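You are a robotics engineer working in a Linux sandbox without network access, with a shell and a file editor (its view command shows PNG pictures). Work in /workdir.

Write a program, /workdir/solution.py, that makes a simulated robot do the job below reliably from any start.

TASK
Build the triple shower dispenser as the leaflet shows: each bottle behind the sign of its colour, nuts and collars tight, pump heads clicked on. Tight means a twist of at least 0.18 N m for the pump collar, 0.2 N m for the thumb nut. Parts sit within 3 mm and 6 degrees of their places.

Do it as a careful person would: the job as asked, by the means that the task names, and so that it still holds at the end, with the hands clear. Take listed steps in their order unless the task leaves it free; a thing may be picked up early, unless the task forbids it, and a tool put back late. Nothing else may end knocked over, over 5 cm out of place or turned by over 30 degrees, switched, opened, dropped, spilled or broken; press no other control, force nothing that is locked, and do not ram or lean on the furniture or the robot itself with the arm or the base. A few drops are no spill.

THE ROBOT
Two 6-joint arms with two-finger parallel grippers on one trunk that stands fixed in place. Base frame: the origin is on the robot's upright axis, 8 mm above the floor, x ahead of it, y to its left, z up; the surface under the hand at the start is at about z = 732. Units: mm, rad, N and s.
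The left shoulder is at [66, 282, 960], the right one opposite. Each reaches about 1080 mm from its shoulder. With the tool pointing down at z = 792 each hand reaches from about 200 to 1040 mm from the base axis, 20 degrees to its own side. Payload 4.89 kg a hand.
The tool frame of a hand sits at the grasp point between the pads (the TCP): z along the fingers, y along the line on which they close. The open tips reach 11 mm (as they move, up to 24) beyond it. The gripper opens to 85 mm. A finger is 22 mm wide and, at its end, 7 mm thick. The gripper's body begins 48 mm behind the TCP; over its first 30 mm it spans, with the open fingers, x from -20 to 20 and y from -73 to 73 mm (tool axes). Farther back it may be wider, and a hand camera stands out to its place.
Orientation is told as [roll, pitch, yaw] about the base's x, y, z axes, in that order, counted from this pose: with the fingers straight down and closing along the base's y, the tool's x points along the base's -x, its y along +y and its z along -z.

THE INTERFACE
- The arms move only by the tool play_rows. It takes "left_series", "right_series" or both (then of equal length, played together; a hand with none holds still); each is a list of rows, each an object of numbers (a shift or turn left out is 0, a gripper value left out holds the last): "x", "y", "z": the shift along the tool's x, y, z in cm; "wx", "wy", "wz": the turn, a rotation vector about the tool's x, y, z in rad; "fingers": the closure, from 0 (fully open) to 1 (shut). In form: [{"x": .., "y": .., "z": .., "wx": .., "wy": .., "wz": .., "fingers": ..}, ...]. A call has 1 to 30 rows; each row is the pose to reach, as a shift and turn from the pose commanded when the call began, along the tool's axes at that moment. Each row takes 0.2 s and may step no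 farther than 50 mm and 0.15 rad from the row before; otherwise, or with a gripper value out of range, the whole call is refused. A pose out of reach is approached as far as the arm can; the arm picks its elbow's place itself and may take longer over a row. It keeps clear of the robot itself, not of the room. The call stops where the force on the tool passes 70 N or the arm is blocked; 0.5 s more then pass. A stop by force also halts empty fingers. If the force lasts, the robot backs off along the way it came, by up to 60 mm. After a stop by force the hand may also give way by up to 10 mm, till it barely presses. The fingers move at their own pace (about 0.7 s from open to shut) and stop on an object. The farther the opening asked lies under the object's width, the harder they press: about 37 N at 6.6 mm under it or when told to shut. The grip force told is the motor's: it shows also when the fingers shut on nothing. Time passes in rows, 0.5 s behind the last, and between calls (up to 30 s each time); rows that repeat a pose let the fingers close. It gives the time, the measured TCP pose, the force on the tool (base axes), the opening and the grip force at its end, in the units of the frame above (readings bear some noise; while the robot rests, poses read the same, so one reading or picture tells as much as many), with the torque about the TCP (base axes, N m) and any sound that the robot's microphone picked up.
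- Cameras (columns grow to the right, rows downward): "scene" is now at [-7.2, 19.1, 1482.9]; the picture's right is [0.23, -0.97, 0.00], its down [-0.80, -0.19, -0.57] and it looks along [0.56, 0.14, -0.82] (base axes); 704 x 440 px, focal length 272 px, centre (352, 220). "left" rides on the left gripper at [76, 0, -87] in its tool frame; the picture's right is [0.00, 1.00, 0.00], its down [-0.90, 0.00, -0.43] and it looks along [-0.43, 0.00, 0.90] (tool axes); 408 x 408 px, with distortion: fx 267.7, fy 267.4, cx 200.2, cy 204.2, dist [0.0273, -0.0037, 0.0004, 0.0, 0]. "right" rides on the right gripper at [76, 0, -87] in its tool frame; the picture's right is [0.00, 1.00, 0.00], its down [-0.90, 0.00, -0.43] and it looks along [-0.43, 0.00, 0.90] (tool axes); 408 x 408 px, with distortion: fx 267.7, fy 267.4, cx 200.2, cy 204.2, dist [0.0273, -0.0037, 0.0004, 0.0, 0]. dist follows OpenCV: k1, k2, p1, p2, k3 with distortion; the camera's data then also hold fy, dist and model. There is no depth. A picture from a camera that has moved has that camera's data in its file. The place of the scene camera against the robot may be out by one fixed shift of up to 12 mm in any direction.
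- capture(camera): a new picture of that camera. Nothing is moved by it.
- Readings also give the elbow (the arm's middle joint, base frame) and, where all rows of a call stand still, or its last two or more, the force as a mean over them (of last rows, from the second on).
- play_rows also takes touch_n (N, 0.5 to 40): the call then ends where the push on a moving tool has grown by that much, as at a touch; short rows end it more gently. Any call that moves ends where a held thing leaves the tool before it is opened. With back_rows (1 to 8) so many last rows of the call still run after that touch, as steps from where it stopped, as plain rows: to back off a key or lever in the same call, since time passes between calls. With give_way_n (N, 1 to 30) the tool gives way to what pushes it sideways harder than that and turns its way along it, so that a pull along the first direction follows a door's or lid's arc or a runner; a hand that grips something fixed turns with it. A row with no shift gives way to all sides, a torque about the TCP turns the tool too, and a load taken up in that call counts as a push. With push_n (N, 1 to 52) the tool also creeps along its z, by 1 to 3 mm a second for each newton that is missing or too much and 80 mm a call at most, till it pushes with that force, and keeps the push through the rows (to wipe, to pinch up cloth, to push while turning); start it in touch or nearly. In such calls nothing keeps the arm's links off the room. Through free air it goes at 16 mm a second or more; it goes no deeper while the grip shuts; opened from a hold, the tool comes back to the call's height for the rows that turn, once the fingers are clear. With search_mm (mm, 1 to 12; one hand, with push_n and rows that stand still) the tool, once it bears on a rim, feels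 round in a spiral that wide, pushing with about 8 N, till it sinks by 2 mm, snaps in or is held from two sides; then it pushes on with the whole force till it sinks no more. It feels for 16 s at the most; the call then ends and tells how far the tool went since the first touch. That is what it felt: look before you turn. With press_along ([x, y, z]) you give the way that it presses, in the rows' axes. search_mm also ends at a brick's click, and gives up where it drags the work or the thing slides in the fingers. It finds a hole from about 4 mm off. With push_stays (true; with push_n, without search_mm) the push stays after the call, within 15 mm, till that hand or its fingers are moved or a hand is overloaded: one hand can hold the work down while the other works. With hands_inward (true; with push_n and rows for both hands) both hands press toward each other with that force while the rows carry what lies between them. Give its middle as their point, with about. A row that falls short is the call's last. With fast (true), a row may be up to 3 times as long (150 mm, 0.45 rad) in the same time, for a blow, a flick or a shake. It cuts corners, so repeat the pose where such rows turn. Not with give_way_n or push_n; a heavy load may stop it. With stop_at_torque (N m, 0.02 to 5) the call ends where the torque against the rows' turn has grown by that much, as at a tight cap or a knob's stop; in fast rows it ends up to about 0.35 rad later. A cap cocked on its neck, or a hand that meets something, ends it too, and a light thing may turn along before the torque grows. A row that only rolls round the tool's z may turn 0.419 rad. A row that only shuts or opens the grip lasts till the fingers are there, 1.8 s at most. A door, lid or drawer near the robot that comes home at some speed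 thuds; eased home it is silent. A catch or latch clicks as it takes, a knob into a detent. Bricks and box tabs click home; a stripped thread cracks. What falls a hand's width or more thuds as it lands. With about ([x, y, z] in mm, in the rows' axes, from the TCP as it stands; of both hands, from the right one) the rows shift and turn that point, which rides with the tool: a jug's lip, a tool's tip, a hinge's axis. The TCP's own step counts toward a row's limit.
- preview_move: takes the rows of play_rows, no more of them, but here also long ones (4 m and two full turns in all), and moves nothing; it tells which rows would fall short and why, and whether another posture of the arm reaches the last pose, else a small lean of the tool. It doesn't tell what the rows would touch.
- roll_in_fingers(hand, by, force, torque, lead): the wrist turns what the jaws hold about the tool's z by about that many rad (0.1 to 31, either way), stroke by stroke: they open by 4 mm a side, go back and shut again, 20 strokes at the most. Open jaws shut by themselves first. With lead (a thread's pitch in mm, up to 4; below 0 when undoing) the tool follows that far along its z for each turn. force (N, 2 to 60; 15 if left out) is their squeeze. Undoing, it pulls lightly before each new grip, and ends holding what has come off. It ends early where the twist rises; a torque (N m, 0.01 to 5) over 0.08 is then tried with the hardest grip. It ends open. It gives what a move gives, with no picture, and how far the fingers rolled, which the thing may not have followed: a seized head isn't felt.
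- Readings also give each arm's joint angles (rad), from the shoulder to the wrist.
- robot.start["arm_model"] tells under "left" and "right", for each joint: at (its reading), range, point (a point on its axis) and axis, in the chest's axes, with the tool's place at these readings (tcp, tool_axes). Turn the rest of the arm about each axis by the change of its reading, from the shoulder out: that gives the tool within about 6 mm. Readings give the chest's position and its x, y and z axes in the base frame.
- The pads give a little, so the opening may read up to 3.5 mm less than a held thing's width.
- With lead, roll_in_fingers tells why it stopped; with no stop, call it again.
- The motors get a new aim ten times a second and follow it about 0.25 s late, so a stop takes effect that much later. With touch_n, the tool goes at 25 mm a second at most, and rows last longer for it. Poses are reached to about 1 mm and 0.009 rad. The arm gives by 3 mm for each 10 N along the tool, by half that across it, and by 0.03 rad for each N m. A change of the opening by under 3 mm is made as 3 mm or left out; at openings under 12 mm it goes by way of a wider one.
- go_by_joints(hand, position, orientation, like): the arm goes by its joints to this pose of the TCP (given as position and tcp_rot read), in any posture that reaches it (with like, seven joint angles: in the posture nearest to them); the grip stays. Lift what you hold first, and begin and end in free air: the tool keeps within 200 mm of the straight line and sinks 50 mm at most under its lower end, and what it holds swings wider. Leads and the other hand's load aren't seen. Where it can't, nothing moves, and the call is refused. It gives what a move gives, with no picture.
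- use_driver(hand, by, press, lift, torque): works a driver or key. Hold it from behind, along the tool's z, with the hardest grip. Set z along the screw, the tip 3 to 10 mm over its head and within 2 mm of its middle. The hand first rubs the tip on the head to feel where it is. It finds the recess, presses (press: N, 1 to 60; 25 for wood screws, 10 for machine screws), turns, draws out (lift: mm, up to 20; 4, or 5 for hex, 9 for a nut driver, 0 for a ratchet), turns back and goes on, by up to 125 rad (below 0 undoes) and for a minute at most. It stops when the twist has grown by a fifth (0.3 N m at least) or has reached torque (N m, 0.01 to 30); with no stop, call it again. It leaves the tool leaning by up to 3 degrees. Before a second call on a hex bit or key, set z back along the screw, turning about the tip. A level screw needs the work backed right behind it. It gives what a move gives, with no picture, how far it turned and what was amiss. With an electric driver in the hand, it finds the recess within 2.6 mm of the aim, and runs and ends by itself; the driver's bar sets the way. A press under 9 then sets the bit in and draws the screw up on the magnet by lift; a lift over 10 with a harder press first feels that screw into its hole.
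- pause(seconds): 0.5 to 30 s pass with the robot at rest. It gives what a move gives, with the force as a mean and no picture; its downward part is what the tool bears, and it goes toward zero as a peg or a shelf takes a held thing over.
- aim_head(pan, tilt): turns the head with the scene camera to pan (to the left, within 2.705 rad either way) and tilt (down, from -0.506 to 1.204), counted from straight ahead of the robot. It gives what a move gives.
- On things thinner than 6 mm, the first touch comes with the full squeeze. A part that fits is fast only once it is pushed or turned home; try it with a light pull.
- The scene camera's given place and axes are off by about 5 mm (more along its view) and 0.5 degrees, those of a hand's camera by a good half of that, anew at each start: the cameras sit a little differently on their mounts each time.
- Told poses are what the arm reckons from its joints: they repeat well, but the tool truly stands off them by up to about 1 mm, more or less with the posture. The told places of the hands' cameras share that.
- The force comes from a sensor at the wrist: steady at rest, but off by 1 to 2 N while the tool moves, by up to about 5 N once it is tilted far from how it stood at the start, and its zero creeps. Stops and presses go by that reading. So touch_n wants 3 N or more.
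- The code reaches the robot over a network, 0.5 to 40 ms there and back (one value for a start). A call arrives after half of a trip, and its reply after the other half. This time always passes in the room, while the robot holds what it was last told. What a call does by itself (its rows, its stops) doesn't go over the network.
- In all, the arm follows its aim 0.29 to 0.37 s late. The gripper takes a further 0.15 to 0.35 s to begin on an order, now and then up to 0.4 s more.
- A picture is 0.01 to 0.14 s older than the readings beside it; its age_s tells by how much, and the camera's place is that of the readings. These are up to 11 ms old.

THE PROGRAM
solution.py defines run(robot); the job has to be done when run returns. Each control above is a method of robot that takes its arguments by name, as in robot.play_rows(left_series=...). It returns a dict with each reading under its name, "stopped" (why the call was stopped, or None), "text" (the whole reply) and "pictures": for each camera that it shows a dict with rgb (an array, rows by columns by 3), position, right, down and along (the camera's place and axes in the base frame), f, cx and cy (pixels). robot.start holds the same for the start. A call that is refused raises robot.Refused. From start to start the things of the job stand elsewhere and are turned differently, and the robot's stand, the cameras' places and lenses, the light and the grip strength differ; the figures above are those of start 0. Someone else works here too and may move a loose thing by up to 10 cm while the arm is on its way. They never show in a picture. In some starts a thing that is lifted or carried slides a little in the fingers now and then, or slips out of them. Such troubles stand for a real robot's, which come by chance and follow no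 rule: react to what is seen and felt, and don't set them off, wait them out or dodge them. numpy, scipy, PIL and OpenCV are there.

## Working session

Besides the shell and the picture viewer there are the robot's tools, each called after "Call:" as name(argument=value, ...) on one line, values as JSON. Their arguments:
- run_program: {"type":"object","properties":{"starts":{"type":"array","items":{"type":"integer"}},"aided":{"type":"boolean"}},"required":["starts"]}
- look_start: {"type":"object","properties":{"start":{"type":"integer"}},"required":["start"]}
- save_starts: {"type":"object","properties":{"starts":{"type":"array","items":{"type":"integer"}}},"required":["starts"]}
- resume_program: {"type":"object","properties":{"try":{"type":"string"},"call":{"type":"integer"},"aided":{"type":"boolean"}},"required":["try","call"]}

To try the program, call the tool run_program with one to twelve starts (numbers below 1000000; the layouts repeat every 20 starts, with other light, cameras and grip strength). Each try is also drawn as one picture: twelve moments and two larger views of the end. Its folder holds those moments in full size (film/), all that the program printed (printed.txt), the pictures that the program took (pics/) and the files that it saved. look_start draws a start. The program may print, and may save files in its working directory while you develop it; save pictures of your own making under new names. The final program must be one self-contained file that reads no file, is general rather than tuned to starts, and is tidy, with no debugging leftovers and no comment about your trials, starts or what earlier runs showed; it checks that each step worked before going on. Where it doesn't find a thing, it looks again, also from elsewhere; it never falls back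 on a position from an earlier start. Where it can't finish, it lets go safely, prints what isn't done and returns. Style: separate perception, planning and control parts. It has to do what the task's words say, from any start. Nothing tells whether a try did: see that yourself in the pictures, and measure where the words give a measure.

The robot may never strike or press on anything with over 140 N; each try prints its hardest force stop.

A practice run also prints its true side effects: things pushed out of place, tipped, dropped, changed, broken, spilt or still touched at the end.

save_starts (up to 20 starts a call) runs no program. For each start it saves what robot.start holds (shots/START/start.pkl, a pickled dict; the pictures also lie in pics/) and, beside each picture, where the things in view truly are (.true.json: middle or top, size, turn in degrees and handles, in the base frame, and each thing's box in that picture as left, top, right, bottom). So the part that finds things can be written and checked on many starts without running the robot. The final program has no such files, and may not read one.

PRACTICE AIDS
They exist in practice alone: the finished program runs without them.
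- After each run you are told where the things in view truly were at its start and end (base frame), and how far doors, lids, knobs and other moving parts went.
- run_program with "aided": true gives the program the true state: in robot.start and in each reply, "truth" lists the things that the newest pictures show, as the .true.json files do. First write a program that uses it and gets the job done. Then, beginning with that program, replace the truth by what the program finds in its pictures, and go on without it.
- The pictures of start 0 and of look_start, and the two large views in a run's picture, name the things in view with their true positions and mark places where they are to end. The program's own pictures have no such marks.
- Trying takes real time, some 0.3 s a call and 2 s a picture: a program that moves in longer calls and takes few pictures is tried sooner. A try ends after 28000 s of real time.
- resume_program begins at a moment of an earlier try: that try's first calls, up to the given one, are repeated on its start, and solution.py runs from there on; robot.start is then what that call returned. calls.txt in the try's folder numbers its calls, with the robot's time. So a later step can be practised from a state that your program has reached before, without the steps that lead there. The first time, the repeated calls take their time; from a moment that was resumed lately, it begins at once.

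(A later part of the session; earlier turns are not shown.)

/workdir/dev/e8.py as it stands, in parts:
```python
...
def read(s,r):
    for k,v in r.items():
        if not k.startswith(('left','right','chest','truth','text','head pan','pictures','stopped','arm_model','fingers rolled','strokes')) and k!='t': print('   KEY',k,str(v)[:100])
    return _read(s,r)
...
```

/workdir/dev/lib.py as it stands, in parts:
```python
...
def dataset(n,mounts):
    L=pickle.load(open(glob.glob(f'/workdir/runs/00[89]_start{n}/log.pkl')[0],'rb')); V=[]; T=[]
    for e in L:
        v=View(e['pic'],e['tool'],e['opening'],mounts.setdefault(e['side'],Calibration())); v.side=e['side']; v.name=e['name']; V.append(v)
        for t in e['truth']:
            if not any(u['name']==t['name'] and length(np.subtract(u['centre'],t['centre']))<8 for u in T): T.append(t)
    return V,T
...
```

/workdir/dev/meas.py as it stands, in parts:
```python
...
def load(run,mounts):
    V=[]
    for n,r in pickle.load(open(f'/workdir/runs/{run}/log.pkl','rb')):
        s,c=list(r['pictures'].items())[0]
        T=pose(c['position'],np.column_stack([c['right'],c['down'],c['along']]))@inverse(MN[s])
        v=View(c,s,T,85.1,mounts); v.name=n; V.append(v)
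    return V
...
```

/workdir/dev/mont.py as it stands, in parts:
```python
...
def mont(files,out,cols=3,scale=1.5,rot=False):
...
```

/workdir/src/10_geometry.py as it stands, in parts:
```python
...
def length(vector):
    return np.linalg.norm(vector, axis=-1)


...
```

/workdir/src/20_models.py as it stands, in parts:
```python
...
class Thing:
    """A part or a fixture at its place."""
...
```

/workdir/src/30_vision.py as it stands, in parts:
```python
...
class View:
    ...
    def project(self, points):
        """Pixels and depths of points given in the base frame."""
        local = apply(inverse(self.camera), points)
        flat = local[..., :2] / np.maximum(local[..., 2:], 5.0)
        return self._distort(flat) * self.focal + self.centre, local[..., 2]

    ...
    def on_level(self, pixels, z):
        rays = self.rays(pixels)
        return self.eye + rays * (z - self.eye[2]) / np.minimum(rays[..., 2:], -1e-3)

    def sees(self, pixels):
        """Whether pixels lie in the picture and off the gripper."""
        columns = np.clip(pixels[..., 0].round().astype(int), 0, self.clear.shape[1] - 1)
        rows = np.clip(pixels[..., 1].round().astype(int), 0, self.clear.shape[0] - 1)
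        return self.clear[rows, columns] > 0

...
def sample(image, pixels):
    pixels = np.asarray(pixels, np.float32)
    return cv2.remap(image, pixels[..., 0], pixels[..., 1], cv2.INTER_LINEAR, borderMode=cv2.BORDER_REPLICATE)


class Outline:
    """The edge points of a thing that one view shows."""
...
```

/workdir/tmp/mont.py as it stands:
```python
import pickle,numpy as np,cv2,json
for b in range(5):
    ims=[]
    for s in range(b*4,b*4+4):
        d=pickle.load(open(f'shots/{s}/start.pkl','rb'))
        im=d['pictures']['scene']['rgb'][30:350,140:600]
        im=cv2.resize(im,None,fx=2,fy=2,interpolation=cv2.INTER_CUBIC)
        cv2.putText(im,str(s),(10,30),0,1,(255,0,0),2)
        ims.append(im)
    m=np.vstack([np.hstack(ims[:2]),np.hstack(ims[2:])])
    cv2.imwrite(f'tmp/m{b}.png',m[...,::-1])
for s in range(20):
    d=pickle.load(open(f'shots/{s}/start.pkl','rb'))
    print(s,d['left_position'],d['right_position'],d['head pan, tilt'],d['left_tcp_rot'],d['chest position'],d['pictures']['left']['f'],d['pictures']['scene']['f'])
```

```bash
cd /workdir && cat src/50_reach.py src/60_plan.py src/70_arm.py
```

```text
# =============================================================================
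# PLANNING: reach, clearance, paths, views and grasps
# =============================================================================
TOOL_DOWN = pose(axes=np.diag([-1.0, 1.0, -1.0]))
CAMERA_AT = np.array([76.0, 0.0, -87.0])
CAMERA_TILT = 0.445
FULL_OPENING = 85.0


def lean_and_yaw(tool):
    """Splits a tool's attitude into a yaw about the vertical and a lean (a level rotation vector)."""
    axis = np.cross(-UP, tool[:3, 2])
    lean = unit(axis) * np.arctan2(length(axis), -tool[2, 2])
    level = Rotation.from_rotvec(-lean).as_matrix() @ tool[:3, :3]
    return lean, bearing(-level[:, 0])


def tool_pose(position, yaw=0.0, lean=(0, 0, 0)):
    return nudged(pose(position) @ turn(2, yaw) @ TOOL_DOWN, spin=lean)


def camera_pose(target, distance, yaw, tilt):
    """The tool pose whose camera looks at a target, facing the yaw and tilted from straight down."""
    tool = turn(2, yaw) @ turn(1, CAMERA_TILT - tilt) @ TOOL_DOWN
    sight = np.array([np.cos(yaw) * np.sin(tilt), np.sin(yaw) * np.sin(tilt), -np.cos(tilt)])
    return pose(target - distance * sight - tool[:3, :3] @ CAMERA_AT) @ tool


def straight(start, end, step, turn_step=0.13, least=1):
    move, spin = difference(start, end)
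    count = int(max(least, np.ceil(length(move) / step), np.ceil(length(spin) / turn_step)))
    return [nudged(start, move * i / count, spin * i / count) for i in range(1, count + 1)]


class Reach:
    """The inverse kinematics of one arm, in its elbow-up posture."""

    def __init__(self, model, chest):
        points, axes = np.array(model["point"]) + chest, np.array(model["axis"])
        self.base = points[0]
        self.upper = length(np.cross(points[3] - points[1], axes[1]))
        self.fore = length(np.cross(points[4] - points[3], axes[1]))
        self.aside = (points[5] - points[0]) @ axes[1]
        self.wrist = abs((points[6] - points[5]) @ axes[5])
        self.hand = abs((np.array(model["tcp"]) + chest - points[5]) @ axes[6])
        self.ranges = np.array(model["range"])

    def heading(self, tool):
        wrist = tool[:3, 3] - self.hand * tool[:3, 2] - self.base
        return bearing(wrist) - np.arcsin(np.clip(self.aside / max(length(wrist[:2]), 1.0), -1, 1))

    def posture(self, tool):
        """The room (mm) left to the ends of the arm's reach, the wrist's roll, and points along the arm."""
        heading, fingers = self.heading(tool), tool[:3, 2]
        ahead = np.array([np.cos(heading), np.sin(heading), 0.0])
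        across = np.array([-ahead[1], ahead[0], 0.0])
        link = unit(np.cross(fingers, across))
        wrist = tool[:3, 3] - self.hand * fingers
        joint = wrist - self.wrist * link - self.base
        span = np.hypot(joint @ ahead, joint[2])
        roll = np.arctan2(tool[:3, 0] @ np.cross(fingers, link), -tool[:3, 0] @ link)
        room = min(self.upper + self.fore - span, span - 165, 200 * (self.ranges[6, 1] - abs(roll)),
                   300 * (0.93 - abs(fingers @ across)), joint @ ahead - 60)
        return room, roll, np.array([wrist, self.base + joint, self.base + joint - self.aside * across])

    def room(self, tool):
        return self.posture(tool)[0]

    def sweep(self, start, end, step=40.0):
        """Poses along a line on which the wrist turns the way that keeps it inside its range."""
        (lean_a, yaw_a), (lean_b, yaw_b) = lean_and_yaw(start), lean_and_yaw(end)
        yaw_a, yaw_b = (near + wrap(yaw - near) for yaw, near in
                        ((yaw_a, self.heading(start) + self.posture(start)[1]),
                         (yaw_b, self.heading(end) + self.posture(end)[1])))
        move = end[:3, 3] - start[:3, 3]
        count = int(max(1, np.ceil(length(move) / step), np.ceil((abs(yaw_b - yaw_a) + length(lean_b - lean_a)) / 0.14)))
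        return [tool_pose(start[:3, 3] + move * t, yaw_a + (yaw_b - yaw_a) * t, lean_a + (lean_b - lean_a) * t)
                for t in np.arange(1, count + 1) / count]


class Scene:
    """The table and all that is known to be on it."""

    def __init__(self, stand):
        self.stand, self.things = stand, [stand]

    @property
    def level(self):
        return self.stand.position[2]

    def all(self, kind):
        return [thing for thing in self.things if thing.kind == kind]

    def clearance(self, body, ignore=(), cap=20.0):
        gaps = [body.gap(thing, cap + 10) - 10 if thing.kind == "leaflet" else body.gap(thing, cap)
                for thing in self.things if thing not in ignore]
        return min(gaps + [cap, body.heights[0] - self.level])

    def arm_clearance(self, reach, tool, opening, ignore=(), cap=20.0):
        """The clearance of a hand and its wrist; below zero where the pose is out of reach."""
        room, _, joints = reach.posture(tool)
        if room < 4:
            return -100.0
        wrist = min([thing.distance_to(joints, cap + 65) - 65 for thing in self.all("leaflet")] + [cap])
        return min(wrist, self.clearance(hand(tool, opening), ignore, cap))


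def raised(frame, height):
    return shift(z=height) @ frame


def plan_path(scene, reach, start, end, opening, load=None):
    """The lowest free way between two tool poses. The load is a thing that the hand holds at the start."""
    def clearance(tool):
        free = scene.arm_clearance(reach, tool, opening, [load])
        return min(free, scene.clearance(load.at(tool @ inverse(start) @ load.frame), [load])) if load else free

    def over(tool, height, pull):
        toward = (reach.base + (480, -0.2 * reach.base[1], 0) - tool[:3, 3]) * (1, 1, 0)
        return nudged(tool, unit(toward) * min(pull, length(toward)) + UP * (height - tool[2, 3]))

    needed = [18, min(8, clearance(start) - 1), np.clip(clearance(end) - 1, 0, 8)]
    for pull, rise in itertools.product((0, 50, 120, 300), range(0, 330, 30)):
        height = max(start[2, 3], end[2, 3]) + rise
        corners = [start, over(start, height, pull), over(end, height, pull), end]
        legs = list(zip(corners, corners[1:]))
        if all(clearance(tool) >= least for i, least in zip((1, 0, 2), needed) for tool in reach.sweep(*legs[i], 25.0)):
            return [tool for a, b in legs if not np.allclose(a, b, atol=1e-3) for tool in reach.sweep(a, b)]
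    return None


def plan_view(scene, reach, target, distance, yaw, tilt=0.4):
    """A free tool pose whose camera looks at the target, as near as may be to the wished direction."""
    options = itertools.product(np.arange(-8, 8) * PI / 8, (-0.3, 0, 0.25, 0.5, 0.75), (0, 40, 90, 160))
    for swing, lean, back in sorted(options, key=lambda o: abs(o[0]) + 2 * abs(o[1]) + o[2] / 70):
        tool = camera_pose(target, distance + back, yaw + swing, tilt + lean)
        if reach.room(tool) > 15 and scene.arm_clearance(reach, tool, FULL_OPENING) >= 20:
            return tool
    return None


ROUND = np.arange(24) * PI / 12
ACROSS, ALONG = np.array([0, PI]), np.array([0.5 * PI, 1.5 * PI])
# Where a part may be pinched: point, turns about its axis, width, reach of the tips beyond the point, cost.
PINCHES = {
    "tray": [((x, y, 15), ACROSS, 2.8, 6, abs(x) / 40) for x in (0, -45, 45) for y in (-14.5, 14.5)]
    + [((x, 0, 11), ACROSS, 31.8, 6, 3) for x in (-45, 0, 45)],
    "sign": [((0, 0, 22), ACROSS, 4, 7, 0), ((0, 0, 18), ALONG, 49.8, 5, 3), ((0, 0, 8), ALONG, 49.8, 5, 3)],
    "bottle": [((0, 0, 106), ROUND, 24.6, 13, 0)] + [((0, 0, z), ROUND[::6], 49.4, 12, 2) for z in (70, 35)],
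    "bar": [((x, 0, 2.5), ACROSS, 43.4, 6, abs(x) / 15) for x in (0, -33, 33)],
    "nut": [((0, 0, 10.5), ROUND, 26, 6.5, 0)],
    "collar": [((0, 0, 10), ROUND, 31.8, 6.5, 0)],
    "insert": [((0, 0, 111), ROUND, 15.3, 5.5, 0), ((0, 0, 84), ROUND, 14, 7, 2)],
    "head": [((0, 0, 19.5), ALONG, 23.6, 9, 0), ((0, 0, 19.5), np.r_[ALONG - 0.45, ALONG + 0.45], 23.6, 9, 1),
             ((0, 0, 5), ROUND, 18.4, 5, 3)],
}
PLAY = 11.0


class Grasp:
    """A pose of the tool in a part's frame."""

    def __init__(self, frame, width, tilt, cost):
        self.frame, self.width, self.tilt, self.cost = frame, width, tilt, cost
        self.opening = width + PLAY


@functools.cache
def grasps(kind, scale):
    found = []
    for point, turns, width, bite, cost in PINCHES[kind]:
        tilts = np.radians(np.arange(-165, 181, 15))
        for angle, tilt, shorter in itertools.product(turns, tilts[(abs(tilts) < 1.1) | (width > 3)], (0, 2.5, 5)):
            frame = (pose(np.array(point) * scale) @ turn(2, angle) @ turn(1, tilt) @ TOOL_DOWN
                     @ shift(z=bite * scale - shorter - tip_depth(width * scale)))
            found.append(Grasp(frame, width * scale, tilt, cost + 0.5 * shorter))
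    return found


def pose_cost(reach, tool):
    """How awkward a tool pose is; infinite where it is out of reach or the fingers do not point down enough."""
    if tool[2, 2] > -0.4:
        return np.inf
    room, roll, _ = reach.posture(tool)
    if room < 6:
        return np.inf
    return 2 * np.arccos(min(-tool[2, 2], 1)) + 4 * abs(tool[2, 1]) + 0.1 * abs(roll) + ramp(room, 50, 6)


# =============================================================================
# CONTROL: one arm
# =============================================================================
POSE_SCATTER = np.diag([0.35] * 3 + [0.003] * 3) ** 2


class Trouble(Exception):
    """A step did not work out."""


class Arm:
    def __init__(self, robot, side):
        self.robot, self.side, self.calibration = robot, side, Calibration()
        self.reach = Reach(robot.start["arm_model"][side], np.array(robot.start["chest position"]))
        self.read(robot.start)
        self.told_aim, self.doubt, self.resting = self.told, 0.1 * POSE_SCATTER, True

    @property
    def tool(self):
        return self.calibration.offset @ self.told

    @property
    def aim(self):
        return self.calibration.offset @ self.told_aim

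    @aim.setter
    def aim(self, tool):
        self.told_aim = inverse(self.calibration.offset) @ tool

    def read(self, reply):
        def value(name):
            return np.array(reply[f"{self.side}_{name}"], float)

        self.told = pose(value("position"), Rotation.from_euler("xyz", value("tcp_rot")).as_matrix()) @ TOOL_DOWN
        self.force, self.torque = value("contact_force"), value("torque")
        self.opening, self.squeeze = float(value("opening")), float(value("finger_force"))
        self.stopped, self.text = reply["stopped"], reply["text"]
        return reply

    def rows(self, poses, opening=None):
        rows = []
        for target in poses:
            step = inverse(self.aim) @ target
            values = np.r_[step[:3, 3] / 10, Rotation.from_matrix(step[:3, :3]).as_rotvec()]
            rows.append(dict(zip(("x", "y", "z", "wx", "wy", "wz"), values.tolist())))
            if opening is not None:
                rows[-1]["fingers"] = float(np.clip(1 - opening / FULL_OPENING, 0, 1))
        return {f"{self.side}_series": rows}

    def play(self, poses, opening=None, **options):
        """Runs through the poses, a row each; tells whether the last was reached without a stop."""
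        for first in range(0, len(poses), 30):
            batch, start = poses[first:first + 30], self.aim
            self.read(self.robot.play_rows(**self.rows(batch, opening), **options))
            self.aim, self.resting = batch[-1], False
            move = self.aim[:3, 3] - start[:3, 3]
            lever = np.block([[np.eye(3), np.cross(move, np.eye(3))], [np.zeros((3, 3)), np.eye(3)]])
            self.doubt = lever @ self.doubt @ lever.T
            if self.stopped and "on the row's line" in self.stopped:
                self.aim = nudged(self.aim, unit(move) * (unit(move) @ difference(self.aim, self.tool)[0]))
                self.doubt[:3, :3] += 0.2 * np.outer(unit(move), unit(move))
            elif self.stopped or {"push_n", "give_way_n"} & set(options):
                self.lose_aim()
            if self.stopped:
                return False
        return True

    def lose_aim(self):
        self.aim, self.doubt, self.resting = self.tool, 4 * POSE_SCATTER, False

    def rest(self):
        """Lets the arm settle. Rows count from the commanded pose, so its estimate is corrected by the reading."""
        if not self.resting:
            self.read(self.robot.pause(seconds=0.5))
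            self.resting = True
            miss = np.r_[difference(self.aim, self.tool)]
            if length(miss[:3]) > 3 or length(miss[3:]) > 0.03:
                self.doubt = self.doubt + 20 * POSE_SCATTER
            gain = self.doubt @ np.linalg.inv(self.doubt + POSE_SCATTER)
            self.aim = nudged(self.aim, *np.split(gain @ miss, 2))
            self.doubt = self.doubt - gain @ self.doubt + 0.01 * POSE_SCATTER

    def look(self):
        self.rest()
        picture = self.robot.capture(camera=self.side)["pictures"][self.side]
        return View(picture, self.told, self.opening, self.calibration)
```

```bash
cd /workdir && cat dev/e8.py && cat dev/e8a.py
```

```text
import pickle,base64,time,traceback
np.set_printoptions(suppress=True,precision=2,linewidth=200)
LOG=[]
class X:
    def __init__(s,robot,state):
        s.robot=robot; cal,things,model,chest,s.k=state
        robot.start.setdefault('arm_model',model); robot.start.setdefault('chest position',chest)
        s.arms={k:Arm(robot,k) for k in SIDES}
        for k in SIDES: s.arms[k].calibration.mount,s.arms[k].calibration.offset=cal[k]
        T=[Thing(*t) for t in things]; s.scene=Scene(T[0]); s.scene.things=T; s.state=state
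    def save(s,k):
        pickle.dump((s.state[0],[(t.kind,t.frame,t.scale,t.colour) for t in s.scene.things],s.state[2],s.state[3],k),open(f'state{k}.pkl','wb'))
        print('STATE',k,'t',s.robot.pause(seconds=0.5)['t'])
    def go(s,a,T,load=None):
        p=plan_path(s.scene,a.reach,a.aim,T,a.opening,load)
        if p is None: raise Trouble('no path')
        rel=inverse(a.tool)@load.frame if load else None
        if not a.play(p): raise Trouble(a.text)
        a.rest()
        if load: load.frame=a.tool@rel
    def line(s,a,T,step=10,**o):
        ok=a.play(straight(a.aim,T,step),**o); why=a.stopped; txt=a.text; a.rest()
        if 'sound' in txt or 'hear' in txt: print('   TEXT',txt[-200:])
        return why
    def fingers(s,a,o): a.play([a.aim],o); a.rest()
    def look(s,a,tag):
        v=a.look(); v.tag=tag; return v
    def keep(s,views,things):
        for v in views:
            w=copy.copy(v); w.rgb=v.rgb.astype(np.uint8); w.calibration=dict(v.calibration.__dict__); LOG.append((w.__dict__,[(t.kind,t.frame.copy(),t.scale,t.colour) for t in things]))
    def use(s,side):
        o=s.arms[SIDES[side=='left']]; g=1 if o.side=='left' else -1; P=tool_pose([380,g*700,1130],g*0.8)
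        if length(o.aim[:3,3]-P[:3,3])>10: s.go(o,P)
        return s.arms[side]
    def choose(s,t,goals,side):
        a=s.arms[side]; C=[]
        for g in grasps(t.kind,t.scale):
            if abs(g.tilt)>0.01: continue
            c=g.cost+pose_cost(a.reach,t.frame@g.frame)
            if c<99: C+=[(c+pose_cost(a.reach,G@g.frame),g,G) for G in goals]
        for c,g,G in sorted(C,key=lambda c:c[0]):
            cl=[s.scene.arm_clearance(a.reach,F@g.frame,g.opening,[t]) for F in (t.frame,G)]
            if min(cl)>1: print('  grasp cost %.2f'%c,np.array(cl)); return g,G
        raise Trouble('no grasp')
    def pick(s,t,goals,side,lift):
        a=s.use(side); O=s.scene.things; print('==',t)
        g,G=s.choose(t,goals,side); H=t.frame@g.frame@shift(z=-45)
        top=(t.frame@g.frame@shift(z=20))[:3,3]
        s.go(a,plan_view(s.scene,a.reach,top,170+t.shape.radius*.8,lean_and_yaw(H)[1]+1.6)); v1=s.look(a,'side')
        s.go(a,H); v2=s.look(a,'hover'); f0=t.frame
        q=fit(t,[v1,v2],UPRIGHT*(1,1,1,1,1,t.kind not in('nut','collar','insert')),O); print('  fit %.2f'%q,*difference(f0,t.frame),'z',(t.position[2]-s.scene.level)/t.scale); s.keep([v1,v2],[t])
        s.fingers(a,g.opening); T=t.frame@g.frame
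        s.line(a,T@shift(z=-25)); w=s.line(a,T,5,touch_n=5); print('  at grasp',w,*difference(T,a.tool),a.force)
        s.fingers(a,0); print('  closed',a.opening,g.width,a.squeeze,a.force,*difference(T,a.tool))
        rel=inverse(a.tool)@t.frame; ideal=inverse(g.frame); rel[1,3]=ideal[1,3]; t.frame=a.tool@rel
        w=s.line(a,raised(a.aim,lift)); t.frame=a.tool@rel; print('  lifted',w,a.opening,a.force)
        s.inhand(a,t); return a,g,G
    def inhand(s,a,t):
        v=s.look(a,'held'); u=t.at(t.frame); q=fit(u,[v],[2,.5,2,.02,.05,.05],s.scene.things[:0],(5,3,2,2),a.tool[:3,:3]); R=a.tool[:3,:3]
        print('  inhand %.2f'%q,(u.pivot-t.pivot)@R,np.degrees(difference(t.frame,u.frame)[1]@R)); s.keep([v],[u,s.scene.stand]); return v
    def hover(s,a,t,G,h):
        rel=inverse(a.tool)@t.frame; T=G@inverse(rel); s.go(a,raised(T,h),t); v=s.inhand(a,t)
        u=s.scene.stand.at(s.scene.stand.frame); q=fit(u,[v],ON_TABLE,s.scene.things[1:],(3,2,2)); print('  stand %.2f'%q,*difference(s.scene.stand.frame,u.frame))
        return T
    def settle(s,a,T):
        for i in range(3):
            P=nudged(T,[0,0,4],[0,0,0.03]); a.play(straight(a.aim,P,10)+[P,T]); a.rest()
            d,r=difference(a.tool,T); print('   off',d,np.degrees(r))
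            if length(d)<0.25 and length(r)<0.0015: break
            a.told_aim=a.told
    def leave(s,a,t,g,G):
        s.fingers(a,g.opening); s.line(a,a.aim@shift(z=-50)); s.fingers(a,85); t.frame=G
        v=s.look(a,'placed'); s.go(a,plan_view(s.scene,a.reach,t.to_base([0,0,t.shape.corners[:,2].max()]),170+t.shape.radius*.8,lean_and_yaw(a.aim)[1]+1.6,0.6)); v2=s.look(a,'placed2')
        q=fit(t,[v,v2],ANY_WAY*(.2,.2,.3,.1,.1,.2*(t.kind not in('nut','collar','insert'))),s.scene.things,(5,3,2,2)); d,r=difference(G,t.frame); print('  placed %.2f'%q,d,np.degrees(r),'local',s.scene.stand.to_local(t.position)); s.keep([v,v2],[t,s.scene.stand])
    def put(s,t,goals,side,lift,depth):
        a,g,G=s.pick(t,goals,side,lift); T=s.hover(a,t,G,depth+25+70*(t.kind=="insert")); s.line(a,raised(T,depth+3))
        w=s.line(a,raised(a.aim,-depth-6),3,touch_n=4); print("  down",bool(w),*difference(T,a.tool),a.force); s.leave(a,t,g,G)
_read=Arm.read
def read(s,r):
    for k,v in r.items():
        if not k.startswith(('left','right','chest','truth','text','head pan','pictures','stopped','arm_model','fingers rolled','strokes')) and k!='t': print('   KEY',k,str(v)[:100])
    return _read(s,r)
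Arm.read=read
def run(robot):
    x=X(robot,pickle.loads(base64.b64decode(STATE)))
    try: steps(x)
    except Exception: print(traceback.format_exc())
    pickle.dump(LOG,open('log.pkl','wb'))
def brief(r): return {k:v for k,v in r.items() if not k.startswith(('left_','chest','truth','text','right_','head pan','pictures','right joints'))}
def steps(x):
    S=x.scene; st=S.stand; a=x.arms['right']; L=x.arms['left']; t=S.all('head')[0]; G=st.place(0,ROW_Y,PLATE+BOTTLE_TOP-FLANGE+INSERT_TOP)
    rnd=lambda F,n:[F@turn(2,i*2*PI/n) for i in range(n)]
    x.put(S.all('insert')[0],rnd(st.place(0,ROW_Y,PLATE+BOTTLE_TOP-FLANGE),24),'right',110,40)
    c=S.all('collar')[0]; h=45; a,g,C=x.pick(c,rnd(st.place(0,ROW_Y,116.2),24),'right',30); T=x.hover(a,c,C,h+25); x.line(a,raised(T,h+4))
    w=x.line(a,raised(a.aim,-h-6),3,touch_n=4); print('  down',bool(w),*difference(T,a.tool),a.force)
    r=x.robot.roll_in_fingers(hand='right',by=31,force=15,torque=0.27,lead=3); a.read(r); a.lose_aim(); print(brief(r),*difference(T,a.tool)); x.leave(a,c,g,C); x.save(11)
    a,g,G=x.pick(t,[G],'right',30); T=x.hover(a,t,G,25); x.line(a,raised(T,4))
    w=x.line(a,raised(a.aim,-25),3,touch_n=4); print('  down',bool(w),*difference(T,a.tool),a.force); t.frame=raised(G,difference(T,a.tool)[0][2])
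    x.go(L,camera_pose(G[:3,3]+[0,0,-10],270,-1.3,1.2))
    def see(tag):
        v=x.look(L,tag); w=x.look(a,tag); q=fit(t,[v,w],[2,2,5,.03,.03,.05],(),(6,4,3,2,2)); x.keep([v],[t]); print(tag,'%.2f'%q,t.position-G[:3,3],np.degrees(difference(G,t.frame)[1]))
    see('held'); x.fingers(a,40); see('released'); x.line(a,raised(a.aim,25)); x.fingers(a,0)
    T=pose(t.to_base([0,0,23.5])+UP*tip_depth(0),a.aim[:3,:3]); x.line(a,raised(T,5)); w=x.line(a,raised(T,-12),3,touch_n=3); print('down',bool(w),difference(T,a.tool)[0],a.text.split('head pan')[1])
    for n in (5,9,13,18,24,30,38,46):
        r=x.robot.play_rows(right_series=[{}]*8,push_n=n); a.read(r); a.lose_aim(); print(n,brief(r),difference(T,a.tool)[0],a.force)
    x.line(a,raised(T,15)); x.fingers(a,60); see('pressed')
    g=[g for g in grasps('head',t.scale) if abs(g.tilt)<.01 and g.cost==0]; P=min((t.frame@h.frame for h in g),key=lambda P:length(difference(P,a.aim)[1]))
    x.line(a,P); x.fingers(a,0); print(a.force); w=x.line(a,raised(a.aim,8),1,touch_n=3.5); print('pull',bool(w),difference(P,a.tool)[0],a.force); see('pulled'); x.fingers(a,40); x.line(a,raised(T,30))
```

```bash
cd /workdir && cat dev/e6.py dev/lib.py dev/tcal.py dev/tdet.py dev/show.py dev/mkstate.py
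```

```text
import pickle
def run(robot):
    mounts={}; arms={s:Arm(robot,s,mounts) for s in SIDES}; LOG=[]
    def snap(a,name):
        a.rest(); r=robot.capture(camera=a.side); LOG.append(dict(name=name,side=a.side,pic=r['pictures'][a.side],tool=a.tool,opening=a.opening,truth=r['truth']))
    def go(a,T):
        if not a.play(a.reach.sweep(a.aim,T)): print('STOP',a.stopped)
    st=[t for t in robot.start['truth'] if t['name']=='dispenser stand'][0]; c=np.r_[st['centre'][:2],st['foot_top_z'][0]]
    park={s:tool_pose([380,g*700,1150],g*0.8) for s,g in zip(SIDES,(1,-1))}
    for s in SIDES: go(arms[s],nudged(arms[s].aim,[0,0,1130-arms[s].aim[2,3]]))
    go(arms['right'],park['right'])
    for s,ys in (('left',(500,200)),('right',(-400,-100))):
        a=arms[s]
        for x,y in ((380,ys[0]),(680,ys[0]),(680,ys[1]),(380,ys[1])):
            T=camera_pose(np.array([x,y,1220.]),0,0,0.26); go(a,T); snap(a,'survey')
        out=unit((c-a.reach.base)*[1,1,0])
        for lean in np.arange(0,1,0.05):
            lv=np.cross(-UP,out)*lean; T=tool_pose(c,bearing(out),lv)@shift(z=-250)
            if a.reach.room(T)>15: break
        r0=a.reach.posture(T)[1]
        for roll in (-2.5,-1.25,0,1.25,2.5):
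            go(a,T@turn(2,-(roll-r0))); snap(a,'cal')
        go(a,nudged(a.aim,[0,0,60]-out*80)); go(a,park[s])
    pickle.dump(LOG,open('log.pkl','wb'))
import os; os.environ['OPENBLAS_NUM_THREADS']='1'
import pickle,sys,glob,time,json
sys.path.insert(0,'/workdir/dev'); from mont import mont
for f in sorted(glob.glob('/workdir/src/*.py')): exec(compile(open(f).read(),f,'exec'))
np.set_printoptions(suppress=True,precision=2,linewidth=160)
def dataset(n,mounts):
    L=pickle.load(open(glob.glob(f'/workdir/runs/00[89]_start{n}/log.pkl')[0],'rb')); V=[]; T=[]
    for e in L:
        v=View(e['pic'],e['tool'],e['opening'],mounts.setdefault(e['side'],Calibration())); v.side=e['side']; v.name=e['name']; V.append(v)
        for t in e['truth']:
            if not any(u['name']==t['name'] and length(np.subtract(u['centre'],t['centre']))<8 for u in T): T.append(t)
    return V,T
def draw(view,things,k=2,others=(),crop=None,gam=0.7,masked=True):
    im=cv2.resize((255*(view.rgb/255)**gam).astype(np.uint8)[...,::-1],None,fx=k,fy=k,interpolation=cv2.INTER_CUBIC)
    for c in cv2.findContours(view.clear,cv2.RETR_LIST,cv2.CHAIN_APPROX_NONE)[0]: cv2.polylines(im,[c*k+k//2],True,(255,128,0))
    px=[]
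    for t in things:
        o=Outline(t,view,others,masked); px.append(o.pixels)
        for p,r in zip(o.pixels,o.rim):
            q=np.round((p+.5)*k-.5).astype(int); cv2.circle(im,tuple(q.tolist()),0,(0,0,255) if r else (0,255,0),-1)
    if crop:
        c=((px[0].min(0)+px[0].max(0))/2 if len(px[0]) else np.array([204,204])); c=np.clip(c,crop,408-crop).astype(int)
        im=im[(c[1]-crop)*k:(c[1]+crop)*k,(c[0]-crop)*k:(c[0]+crop)*k]
    return im[::-1,::-1].copy()
exec(open('/workdir/dev/lib.py').read())
out={}
for n in range(20):
    mounts={}; V,T=dataset(n,mounts); t0=time.time()
    st=[t for t in T if t['name']=='dispenser stand'][0]
    S=[v for v in V if v.name=='survey']
    pads=[Pads([v for v in V if v.side==s]) for s in SIDES]; pw=[p.rough_mount() for p in pads]
    for v in V: v.mask_gripper()
    t=Thing('stand',shift(*st['centre'][:2],740)@turn(2,np.radians(st['yaw'])),round(st['size'][0]/280*25)/25); calibrate(t,S,pads,(8,6,4,3,2)); z1=t.position[2]
    calibrate(t,V,pads,(5,4,3,3,2,2,1.5,1.5))
    E=[]
    for v in V:
        if v.name=='cal':
            u=t.at(t.frame.copy()); q=fit(u,[v],[5,5,10,0,0,.1],reaches=(2,2,1.5,1.5)); E.append(u.position-t.position)
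    print(n,'final %.2f'%(agreement(t,V)),'err',t.position-np.r_[st['centre'][:2],st['foot_top_z'][0]],'z1 %.1f'%(z1-t.position[2]),'len %.1f'%(t.scale*280-st['size'][0]),mounts['left'].offset[:3,3],'view rms',np.sqrt(np.mean(np.square(E),0)))
    out[n]=(mounts,t.frame,t.scale)
pickle.dump(out,open('tmp/cal.pkl','wb'))
exec(open('/workdir/dev/lib.py').read())
C=pickle.load(open('tmp/cal.pkl','rb')); out={}
for n in map(int,sys.argv[1:]):
    mounts,f,sc=C[n]; V,T=dataset(n,mounts); st=Thing('stand',f,sc); t0=time.time()
    S=[v for v in V if v.name=='survey']; z=f[2,3]
    ch=Chart(S,z,(200,-650),(1200,800),3.0); found=[st]; txt=''
    for kind,col,h,cnt in [('leaflet',None,0,1),('rack',None,0,1),('bottle','blue',0,1),('bottle','yellow',0,1),('bottle','green',0,1),('holder',None,0,1),('board',None,0,1),('bar',None,15.5,1),('tray',None,0,1),('head',None,10,3),('collar',None,0,3),('nut',None,0,2),('sign','blue',5.5,1),('sign','yellow',5.5,1),('sign','green',5.5,1),('insert',None,8.5,3)]:
        p=Thing(kind,shift(z=z+h*sc),1.0 if kind=='leaflet' else sc,col); R=[]
        for q,fr in ch.candidates(p,cnt+3):
            u=p.at(fr); W=sorted(S,key=lambda v:length(v.eye-u.pivot))[:4]; fit(u,W,ON_TABLE,found,(4,3,2,2)); R.append((likeness(u,W,found),q,u))
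        R.sort(key=lambda r:-r[0]); K=[]
        for r in R:
            if all(length(r[2].position-k[2].position)>15 for k in K): K.append(r)
        found+=[k[2] for k in K[:cnt]]
        txt+=f" {kind[:3]}{(col or '')[:1]} "+','.join('%d'%(100*k[0]) for k in K[cnt-1:cnt])+'/'+','.join('%d'%(100*k[0]) for k in K[cnt:cnt+1])
    print(n,txt,'t %.0f'%(time.time()-t0),flush=True)
    pickle.dump([(t.kind,t.frame,t.scale,t.colour) for t in found],open(f'tmp/found{n}.pkl','wb'))
mont([draw(v,found,2,found) for v in (S[0],S[2],S[3],S[7])],'tmp/m.png',2,1)
exec(open('/workdir/dev/lib.py').read())
def loadlog(run):
    out=[]
    for d,things in pickle.load(open(glob.glob(f'/workdir/runs/{run}*/log.pkl')[0],'rb')):
        v=View.__new__(View); v.__dict__.update(d); v.rgb=v.rgb.astype(np.float32); c=Calibration(); c.__dict__.update(d['calibration']); v.calibration=c
        out.append((v,[Thing(*t) for t in things]))
    return out
def show(L,idx,cols,k=2,crop=None):
    ims=[]
    for i in idx:
        v,T=L[i]; im=draw(v,T,k,T,crop); cv2.putText(im,f'{i} {v.tag}',(5,18),0,0.6,(0,0,255),2); ims.append(im)
    mont(ims,'/workdir/tmp/m.png',cols,min(1,2000/cols/ims[0].shape[1]))
if sys.argv[0].endswith('show.py'):
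    L=loadlog(sys.argv[1]); show(L,[i for i in eval(sys.argv[2]) if i<len(L)],int(sys.argv[3]),*map(int,sys.argv[4:]))
exec(open('/workdir/dev/lib.py').read())
import base64
if sys.argv[1].endswith('.pkl'): st=pickle.load(open(sys.argv[1],'rb'))
else:
    n=int(sys.argv[1]); m,f,sc=pickle.load(open('tmp/cal.pkl','rb'))[n]; V,T=dataset(n,m)
    F=[t for t in pickle.load(open(f'tmp/found{n}.pkl','rb')) if t[0] not in('sign','insert','board')]
    for t in T:
        fr=shift(*t['centre'][:2],t['foot_top_z'][0])@turn(2,np.radians(t['yaw']))
        if t['name'].endswith('sign'): F.append(('sign',fr,sc,{'s':'blue','c':'yellow','b':'green'}[t['name'][0]]))
        if t['name']=='pump insert': F.append(('insert',fr,sc,None))
    s0=pickle.load(open(f'shots/{n}/start.pkl','rb'))
    st=({k:(m[k].mount,m[k].offset) for k in m},F,s0['arm_model'],s0['chest position'],0)
open('tmp/state.py','w').write('STATE=%r\n'%base64.b64encode(pickle.dumps(st)))
```

View /workdir/start0/pics/000_scene.png

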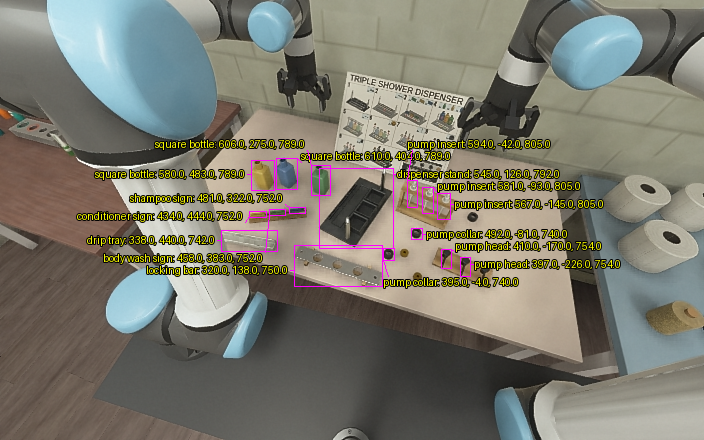

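```bash
cd /workdir && ls runs/015_start0 && cat runs/015_start0/printed.txt | cut -c1-220 | head -60 && python3 dev/show.py 015 'range(5,11)' 3 1
```

```text
calls.txt
film
film.png
log.pkl
pics
printed.txt
solution.py
state11.pkl
== insert
  grasp cost 0.02 [5.57 4.65]
  fit 0.78 [ 0.42 -0.02 -0.76] [0. 0. 0.] z 8.238310369859121
  at grasp None [-0.23  0.03 -0.08] [0. 0. 0.] [-1.2  0.2  0.5]
  closed 14.3 14.6817258096208 36.1 [-1.   0.2  0.5] [-0.23  0.03 -0.08] [0. 0. 0.]
  lifted None 14.3 [-1.   0.3  0. ]
  inhand 0.57 [-0.79 -0.43  1.17] [-0.09 -0.17 -0.06]
  inhand 0.69 [ 0.14 -0.23  1.96] [-0.06  1.29 -0.06]
  stand 0.81 [0.36 0.27 0.  ] [0. 0. 0.]
  down True [ 0.42  0.16 -0.49] [ 0. -0. -0.] [-1.   0.4  0.8]
  placed 0.76 [ 0.76  0.18 -0.48] [ 0.08 -0.11 -0.  ] local [-0.7  33.58 26.8 ]
== collar
  grasp cost 0.01 [4.65 8.77]
  fit 0.44 [-0.27 -0.09  0.32] [0. 0. 0.] z 0.3299578318283096
  at grasp None [0.   0.03 0.08] [0. 0. 0.] [-1.   0.5  0.4]
  closed 0.0 30.514959525878524 30.6 [-0.8  0.5  0.6] [0.   0.03 0.08] [0. 0. 0.]
  lifted None 0.0 [-1.2  0.3  0.2]
  inhand 0.12 [ 0.31 -0.08  0.09] [0.05 0.07 0.02]
  inhand 0.32 [-0.69  0.2  -0.27] [-0.02 -0.17  0.14]
  stand 0.78 [0.09 0.33 0.  ] [0. 0. 0.]
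  down True [ 0.81  0.48 40.71] [-0.  0. -0.] [-0.7  0.2  0.8]
{'stopped': 'the jaws are shut, and hold nothing', 't': 531.4, 'fingers rolled': 0.0, 'strokes': 0} [ 0.81  0.48 40.71] [-0.  0. -0.]
  placed 0.38 [-0.02 -0.25 -1.67] [-1.66 -0.2   0.01] local [ -0.06  34.26 114.46]
STATE 11 t 544.6
== head
  grasp cost 0.29 [15.67 12.79]
  fit 0.88 [-0.07  0.09  0.4 ] [0. 0. 0.] z 10.41462244955022
  at grasp None [ 0.01  0.22 -0.15] [-0. -0. -0.] [-1.1  0.5  0.3]
  closed 22.9 22.646322163859537 36.9 [-0.9  0.5  0.6] [ 0.01  0.32 -0.05] [-0. -0. -0.]
  lifted None 22.9 [-0.9  0.4 -0.2]
  inhand 0.89 [-0.09 -0.08  0.74] [ 0.34  0.47 -0.32]
  inhand 0.85 [-0.09 -0.09  0.96] [-0.06 -0.01 -0.27]
  stand 0.75 [-0.07 -0.1   0.  ] [0. 0. 0.]
  down True [ 0.14  0.39 -2.79] [-0.    0.    0.01] [-1.2  0.3 -1.5]
held 0.80 [ 0.13  0.2  -3.05] [ 0.19 -0.02  0.54]
released 0.82 [ 1.18  0.25 -4.83] [0.32 0.16 0.74]
down True [ 0.11  0.32 -0.29] , tilt: [0.237, 0.96]
5 {'stopped': None, 't': 594.8} [ 0.21  0.32 -0.89] [-1.1  0.8  4.6]
9 {'stopped': None, 't': 597.0} [ 0.61  0.72 -1.29] [-1.4  0.5  8.6]
13 {'stopped': None, 't': 599.3} [ 0.51  0.62 -2.19] [-1.2  0.3 12.7]
   KEY heard snap
18 {'stopped': None, 't': 601.5, 'heard': 'snap'} [ 0.51  0.72 -6.49] [-2.  -0.4 18.8]
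24 {'stopped': None, 't': 603.8} [ 1.01  0.62 -6.69] [-2.  -0.2 25. ]
30 {'stopped': None, 't': 606.0} [ 1.21  0.82 -6.89] [-3.  -1.  30.8]
38 {'stopped': None, 't': 608.2} [ 1.31  0.72 -7.59] [-1.8 -1.  36.6]
46 {'stopped': None, 't': 610.5} [ 1.61  0.92 -7.79] [-4.2 -2.8 47.1]
pressed 0.48 [ 0.95  1.42 -6.66] [2.27 0.82 0.34]
[-1.2  0.3  0.8]
pull False [ 0.41 -0.02  5.96] [-1.1  0.  -1.7]
pulled 0.78 [ 0.74  0.42 -4.86] [0.09 1.55 0.14]
```

View /workdir/tmp/m.png

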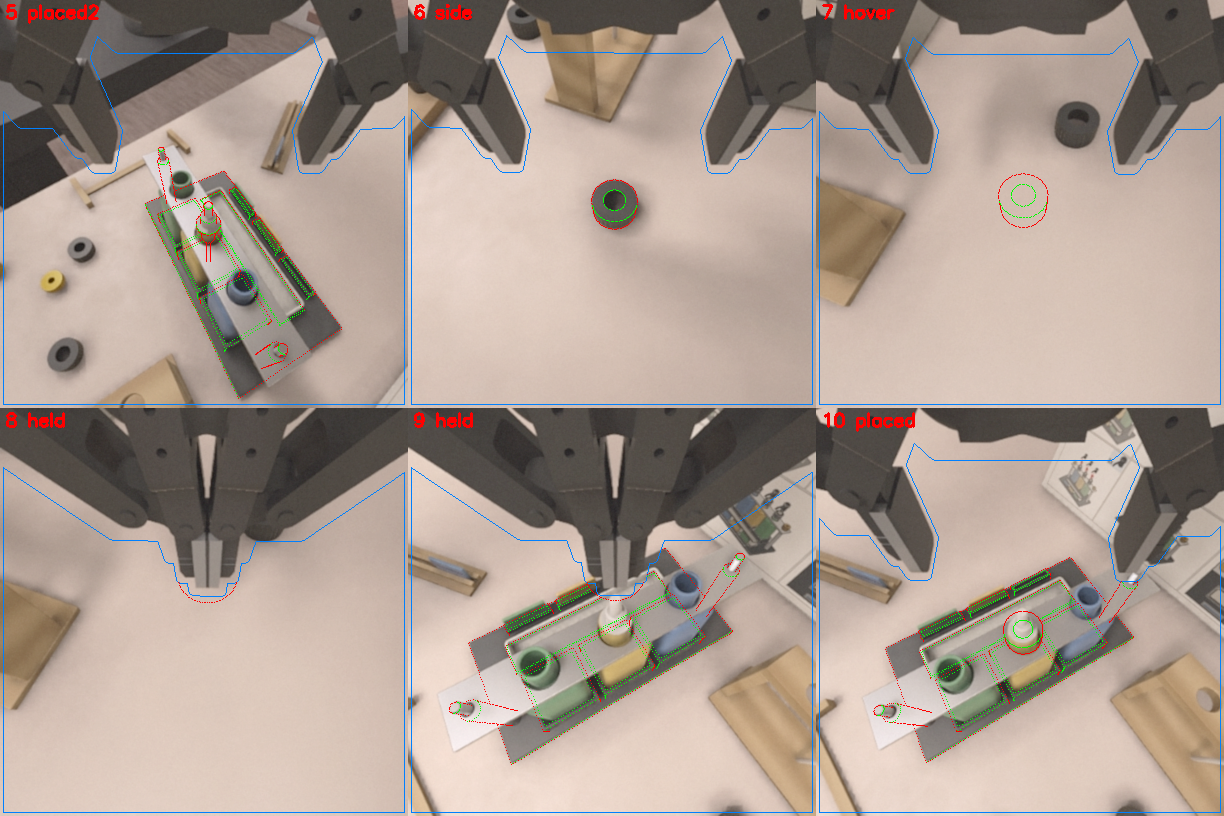

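```bash
cd /workdir && (python3 dev/tdet.py 4 5 6 7 8 9 10 11 > tmp/a.txt & python3 dev/tdet.py 12 13 14 15 16 17 18 19 > tmp/b.txt; wait; cat tmp/a.txt tmp/b.txt)
```

```text
4  lea 52/40 rac 74/50 botb 80/32 boty 84/ botg 75/ hol 86/58 boa 76/63 bar 92/67 tra 75/62 hea 73/39 col 83/43 nut 67/50 sigb 63/36 sigy 71/50 sigg 48/47 ins 0/0 t 9
5  lea 63/43 rac 82/66 botb 78/ boty 83/35 botg 81/37 hol 74/71 boa 56/56 bar 90/71 tra 78/58 hea 48/46 col 84/47 nut 74/63 sigb 50/32 sigy 50/34 sigg 15/12 ins 14/0 t 10
6  lea 61/61 rac 78/61 botb 83/37 boty 84/ botg 82/ hol 75/64 boa 69/63 bar 91/71 tra 65/57 hea 81/59 col 84/58 nut 74/50 sigb 42/36 sigy 66/58 sigg 22/20 ins 79/48 t 9
7  lea 70/60 rac 79/58 botb 82/ boty 83/24 botg 75/ hol 76/65 boa 66/53 bar 94/67 tra 65/63 hea 81/44 col 85/58 nut 81/65 sigb 15/14 sigy 61/53 sigg 53/15 ins 45/45 t 9
8  lea 82/41 rac 84/57 botb 84/29 boty 79/26 botg 85/35 hol 63/57 boa 81/26 bar 82/71 tra 76/63 hea 84/47 col 88/37 nut 79/26 sigb 13/0 sigy 61/54 sigg 46/36 ins 79/50 t 9
9  lea 61/42 rac 78/59 botb 75/32 boty 79/45 botg 75/ hol 69/59 boa 76/ bar 86/64 tra 72/47 hea 86/44 col 85/39 nut 81/5 sigb 16/16 sigy 68/35 sigg 70/7 ins 35/34 t 9
10  lea 58/47 rac 77/56 botb 77/ boty 69/28 botg 74/26 hol 69/63 boa 62/55 bar 90/69 tra 77/54 hea 84/68 col 88/0 nut 82/8 sigb 46/11 sigy 45/32 sigg 32/13 ins 74/0 t 9
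11  lea 87/47 rac 76/64 botb 79/19 boty 87/ botg 83/ hol 85/68 boa 48/35 bar 89/71 tra 73/43 hea 72/62 col 77/38 nut 81/50 sigb 24/19 sigy 62/36 sigg 52/51 ins 75/45 t 10
12  lea 42/42 rac 78/58 botb 76/28 boty 78/22 botg 81/28 hol 80/71 boa 74/65 bar 90/69 tra 60/38 hea 63/61 col 87/49 nut 80/47 sigb 19/18 sigy 46/41 sigg 39/20 ins 75/49 t 9
13  lea 46/41 rac 79/66 botb 78/27 boty 80/16 botg 73/20 hol 80/66 boa 56/54 bar 74/31 tra 78/0 hea 86/54 col 88/67 nut 86/0 sigb 47/0 sigy 28/28 sigg 33/29 ins 41/38 t 9
14  lea 78/49 rac 78/60 botb 79/30 boty 80/20 botg 78/ hol 81/72 boa 70/66 bar 92/73 tra 80/57 hea 84/56 col 84/39 nut 82/0 sigb 44/9 sigy 45/29 sigg 36/11 ins 80/49 t 9
15  lea 65/62 rac 79/34 botb 76/32 boty 47/21 botg 56/36 hol 80/ boa 75/57 bar 94/72 tra 70/64 hea 84/54 col 83/60 nut 71/0 sigb 17/7 sigy 61/61 sigg 8/3 ins 79/41 t 8
16  lea 67/57 rac 81/62 botb 83/ boty 85/33 botg 81/35 hol 85/75 boa 64/55 bar 90/75 tra 75/ hea 80/61 col 87/0 nut 82/67 sigb 46/11 sigy 49/48 sigg 38/17 ins 80/46 t 9
17  lea 77/40 rac 77/59 botb 79/16 boty 75/20 botg 78/29 hol 82/71 boa 67/66 bar 92/71 tra 79/53 hea 84/67 col 86/30 nut 83/0 sigb 27/6 sigy 51/49 sigg 42/23 ins 77/51 t 9
18  lea 58/39 rac 74/55 botb 70/16 boty 73/10 botg 77/22 hol 55/45 boa 61/ bar 85/64 tra 63/56 hea 78/59 col 84/32 nut 76/3 sigb 20/20 sigy 45/45 sigg 37/19 ins 9/2 t 9
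19  lea 78/67 rac 72/54 botb 78/ boty 82/ botg 73/ hol 74/61 boa 73/1 bar 91/71 tra 76/47 hea 78/51 col 83/59 nut 67/63 sigb 45/18 sigy 58/13 sigg 39/11 ins 47/46 t 9
```

```bash
cd /workdir && cat dev/mont.py && cat >> dev/lib.py <<'E'
def ortho(views,z,things=(),cell=2.0,low=(200,-550),high=(1150,750),label=''):
    xs=np.arange(high[0],low[0],-cell); ys=np.arange(high[1],low[1],-cell)
    P=np.stack(np.broadcast_arrays(xs[:,None],ys,z),-1); im=np.zeros(P.shape,np.float32); best=np.full(P.shape[:2],1e9)
    for v in views:
        px,d=v.project(P); c=length(P-v.eye)+1e9*~(v.sees(px)&(d>30)); m=c<best; im[m]=(sample(v.rgb,px)/v.white*190)[m]; best[m]=c[m]
    im=np.clip(im,0,255).astype(np.uint8)[...,::-1].copy()
    for t in things:
        v=min(views,key=lambda v:length(t.pivot-v.eye)+1e9*(not v.sees(v.project(t.pivot)[0])))
        o=Outline(t,v)
        if len(o.pixels):
            for p in v.on_level(o.pixels[o.rim],z): cv2.circle(im,(int((high[1]-p[1])/cell),int((high[0]-p[0])/cell)),0,(0,0,255),-1)
    cv2.putText(im,label,(5,22),0,0.8,(255,0,0),2)
    return im
E
cat > tmp/o.py <<'E'
exec(open('/workdir/dev/lib.py').read())
C=pickle.load(open('tmp/cal.pkl','rb')); ims=[]
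for n in map(int,sys.argv[1:]):
    m,f,sc=C[n]; V,T=dataset(n,m); F=[Thing(*t) for t in pickle.load(open(f'tmp/found{n}.pkl','rb'))]
    ims.append(ortho([v for v in V if v.name=='survey'],f[2,3],F,label=str(n)))
mont(ims,'tmp/m.png',3,1)
E
python3 tmp/o.py 2 5 8 9 12 13 15 18 4
```

```text
import sys,cv2,numpy as np,glob
def mont(files,out,cols=3,scale=1.5,rot=False):
    ims=[]
    for f in files:
        im=cv2.imread(f) if isinstance(f,str) else f
        if rot: im=im[::-1,::-1]
        im=cv2.resize(im,None,fx=scale,fy=scale,interpolation=cv2.INTER_CUBIC)
        if isinstance(f,str): cv2.putText(im,f.split('/')[-1][:-4],(5,18),0,0.55,(0,0,255),2)
        ims.append(im)
    h=max(i.shape[0] for i in ims); w=max(i.shape[1] for i in ims)
    ims=[cv2.copyMakeBorder(i,0,h-i.shape[0],0,w-i.shape[1],cv2.BORDER_CONSTANT) for i in ims]
    while len(ims)%cols: ims.append(np.zeros_like(ims[0]))
    cv2.imwrite(out,np.vstack([np.hstack(ims[i:i+cols]) for i in range(0,len(ims),cols)]))
if __name__=='__main__':
    run,a,b,cols,scale=sys.argv[1],int(sys.argv[2]),int(sys.argv[3]),int(sys.argv[4]),float(sys.argv[5])
    fs=sorted(glob.glob(f'/workdir/runs/{run}*/pics/*.png'))[a:b]
    mont(fs,'/workdir/tmp/m.png',cols,scale,len(sys.argv)>6)
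```

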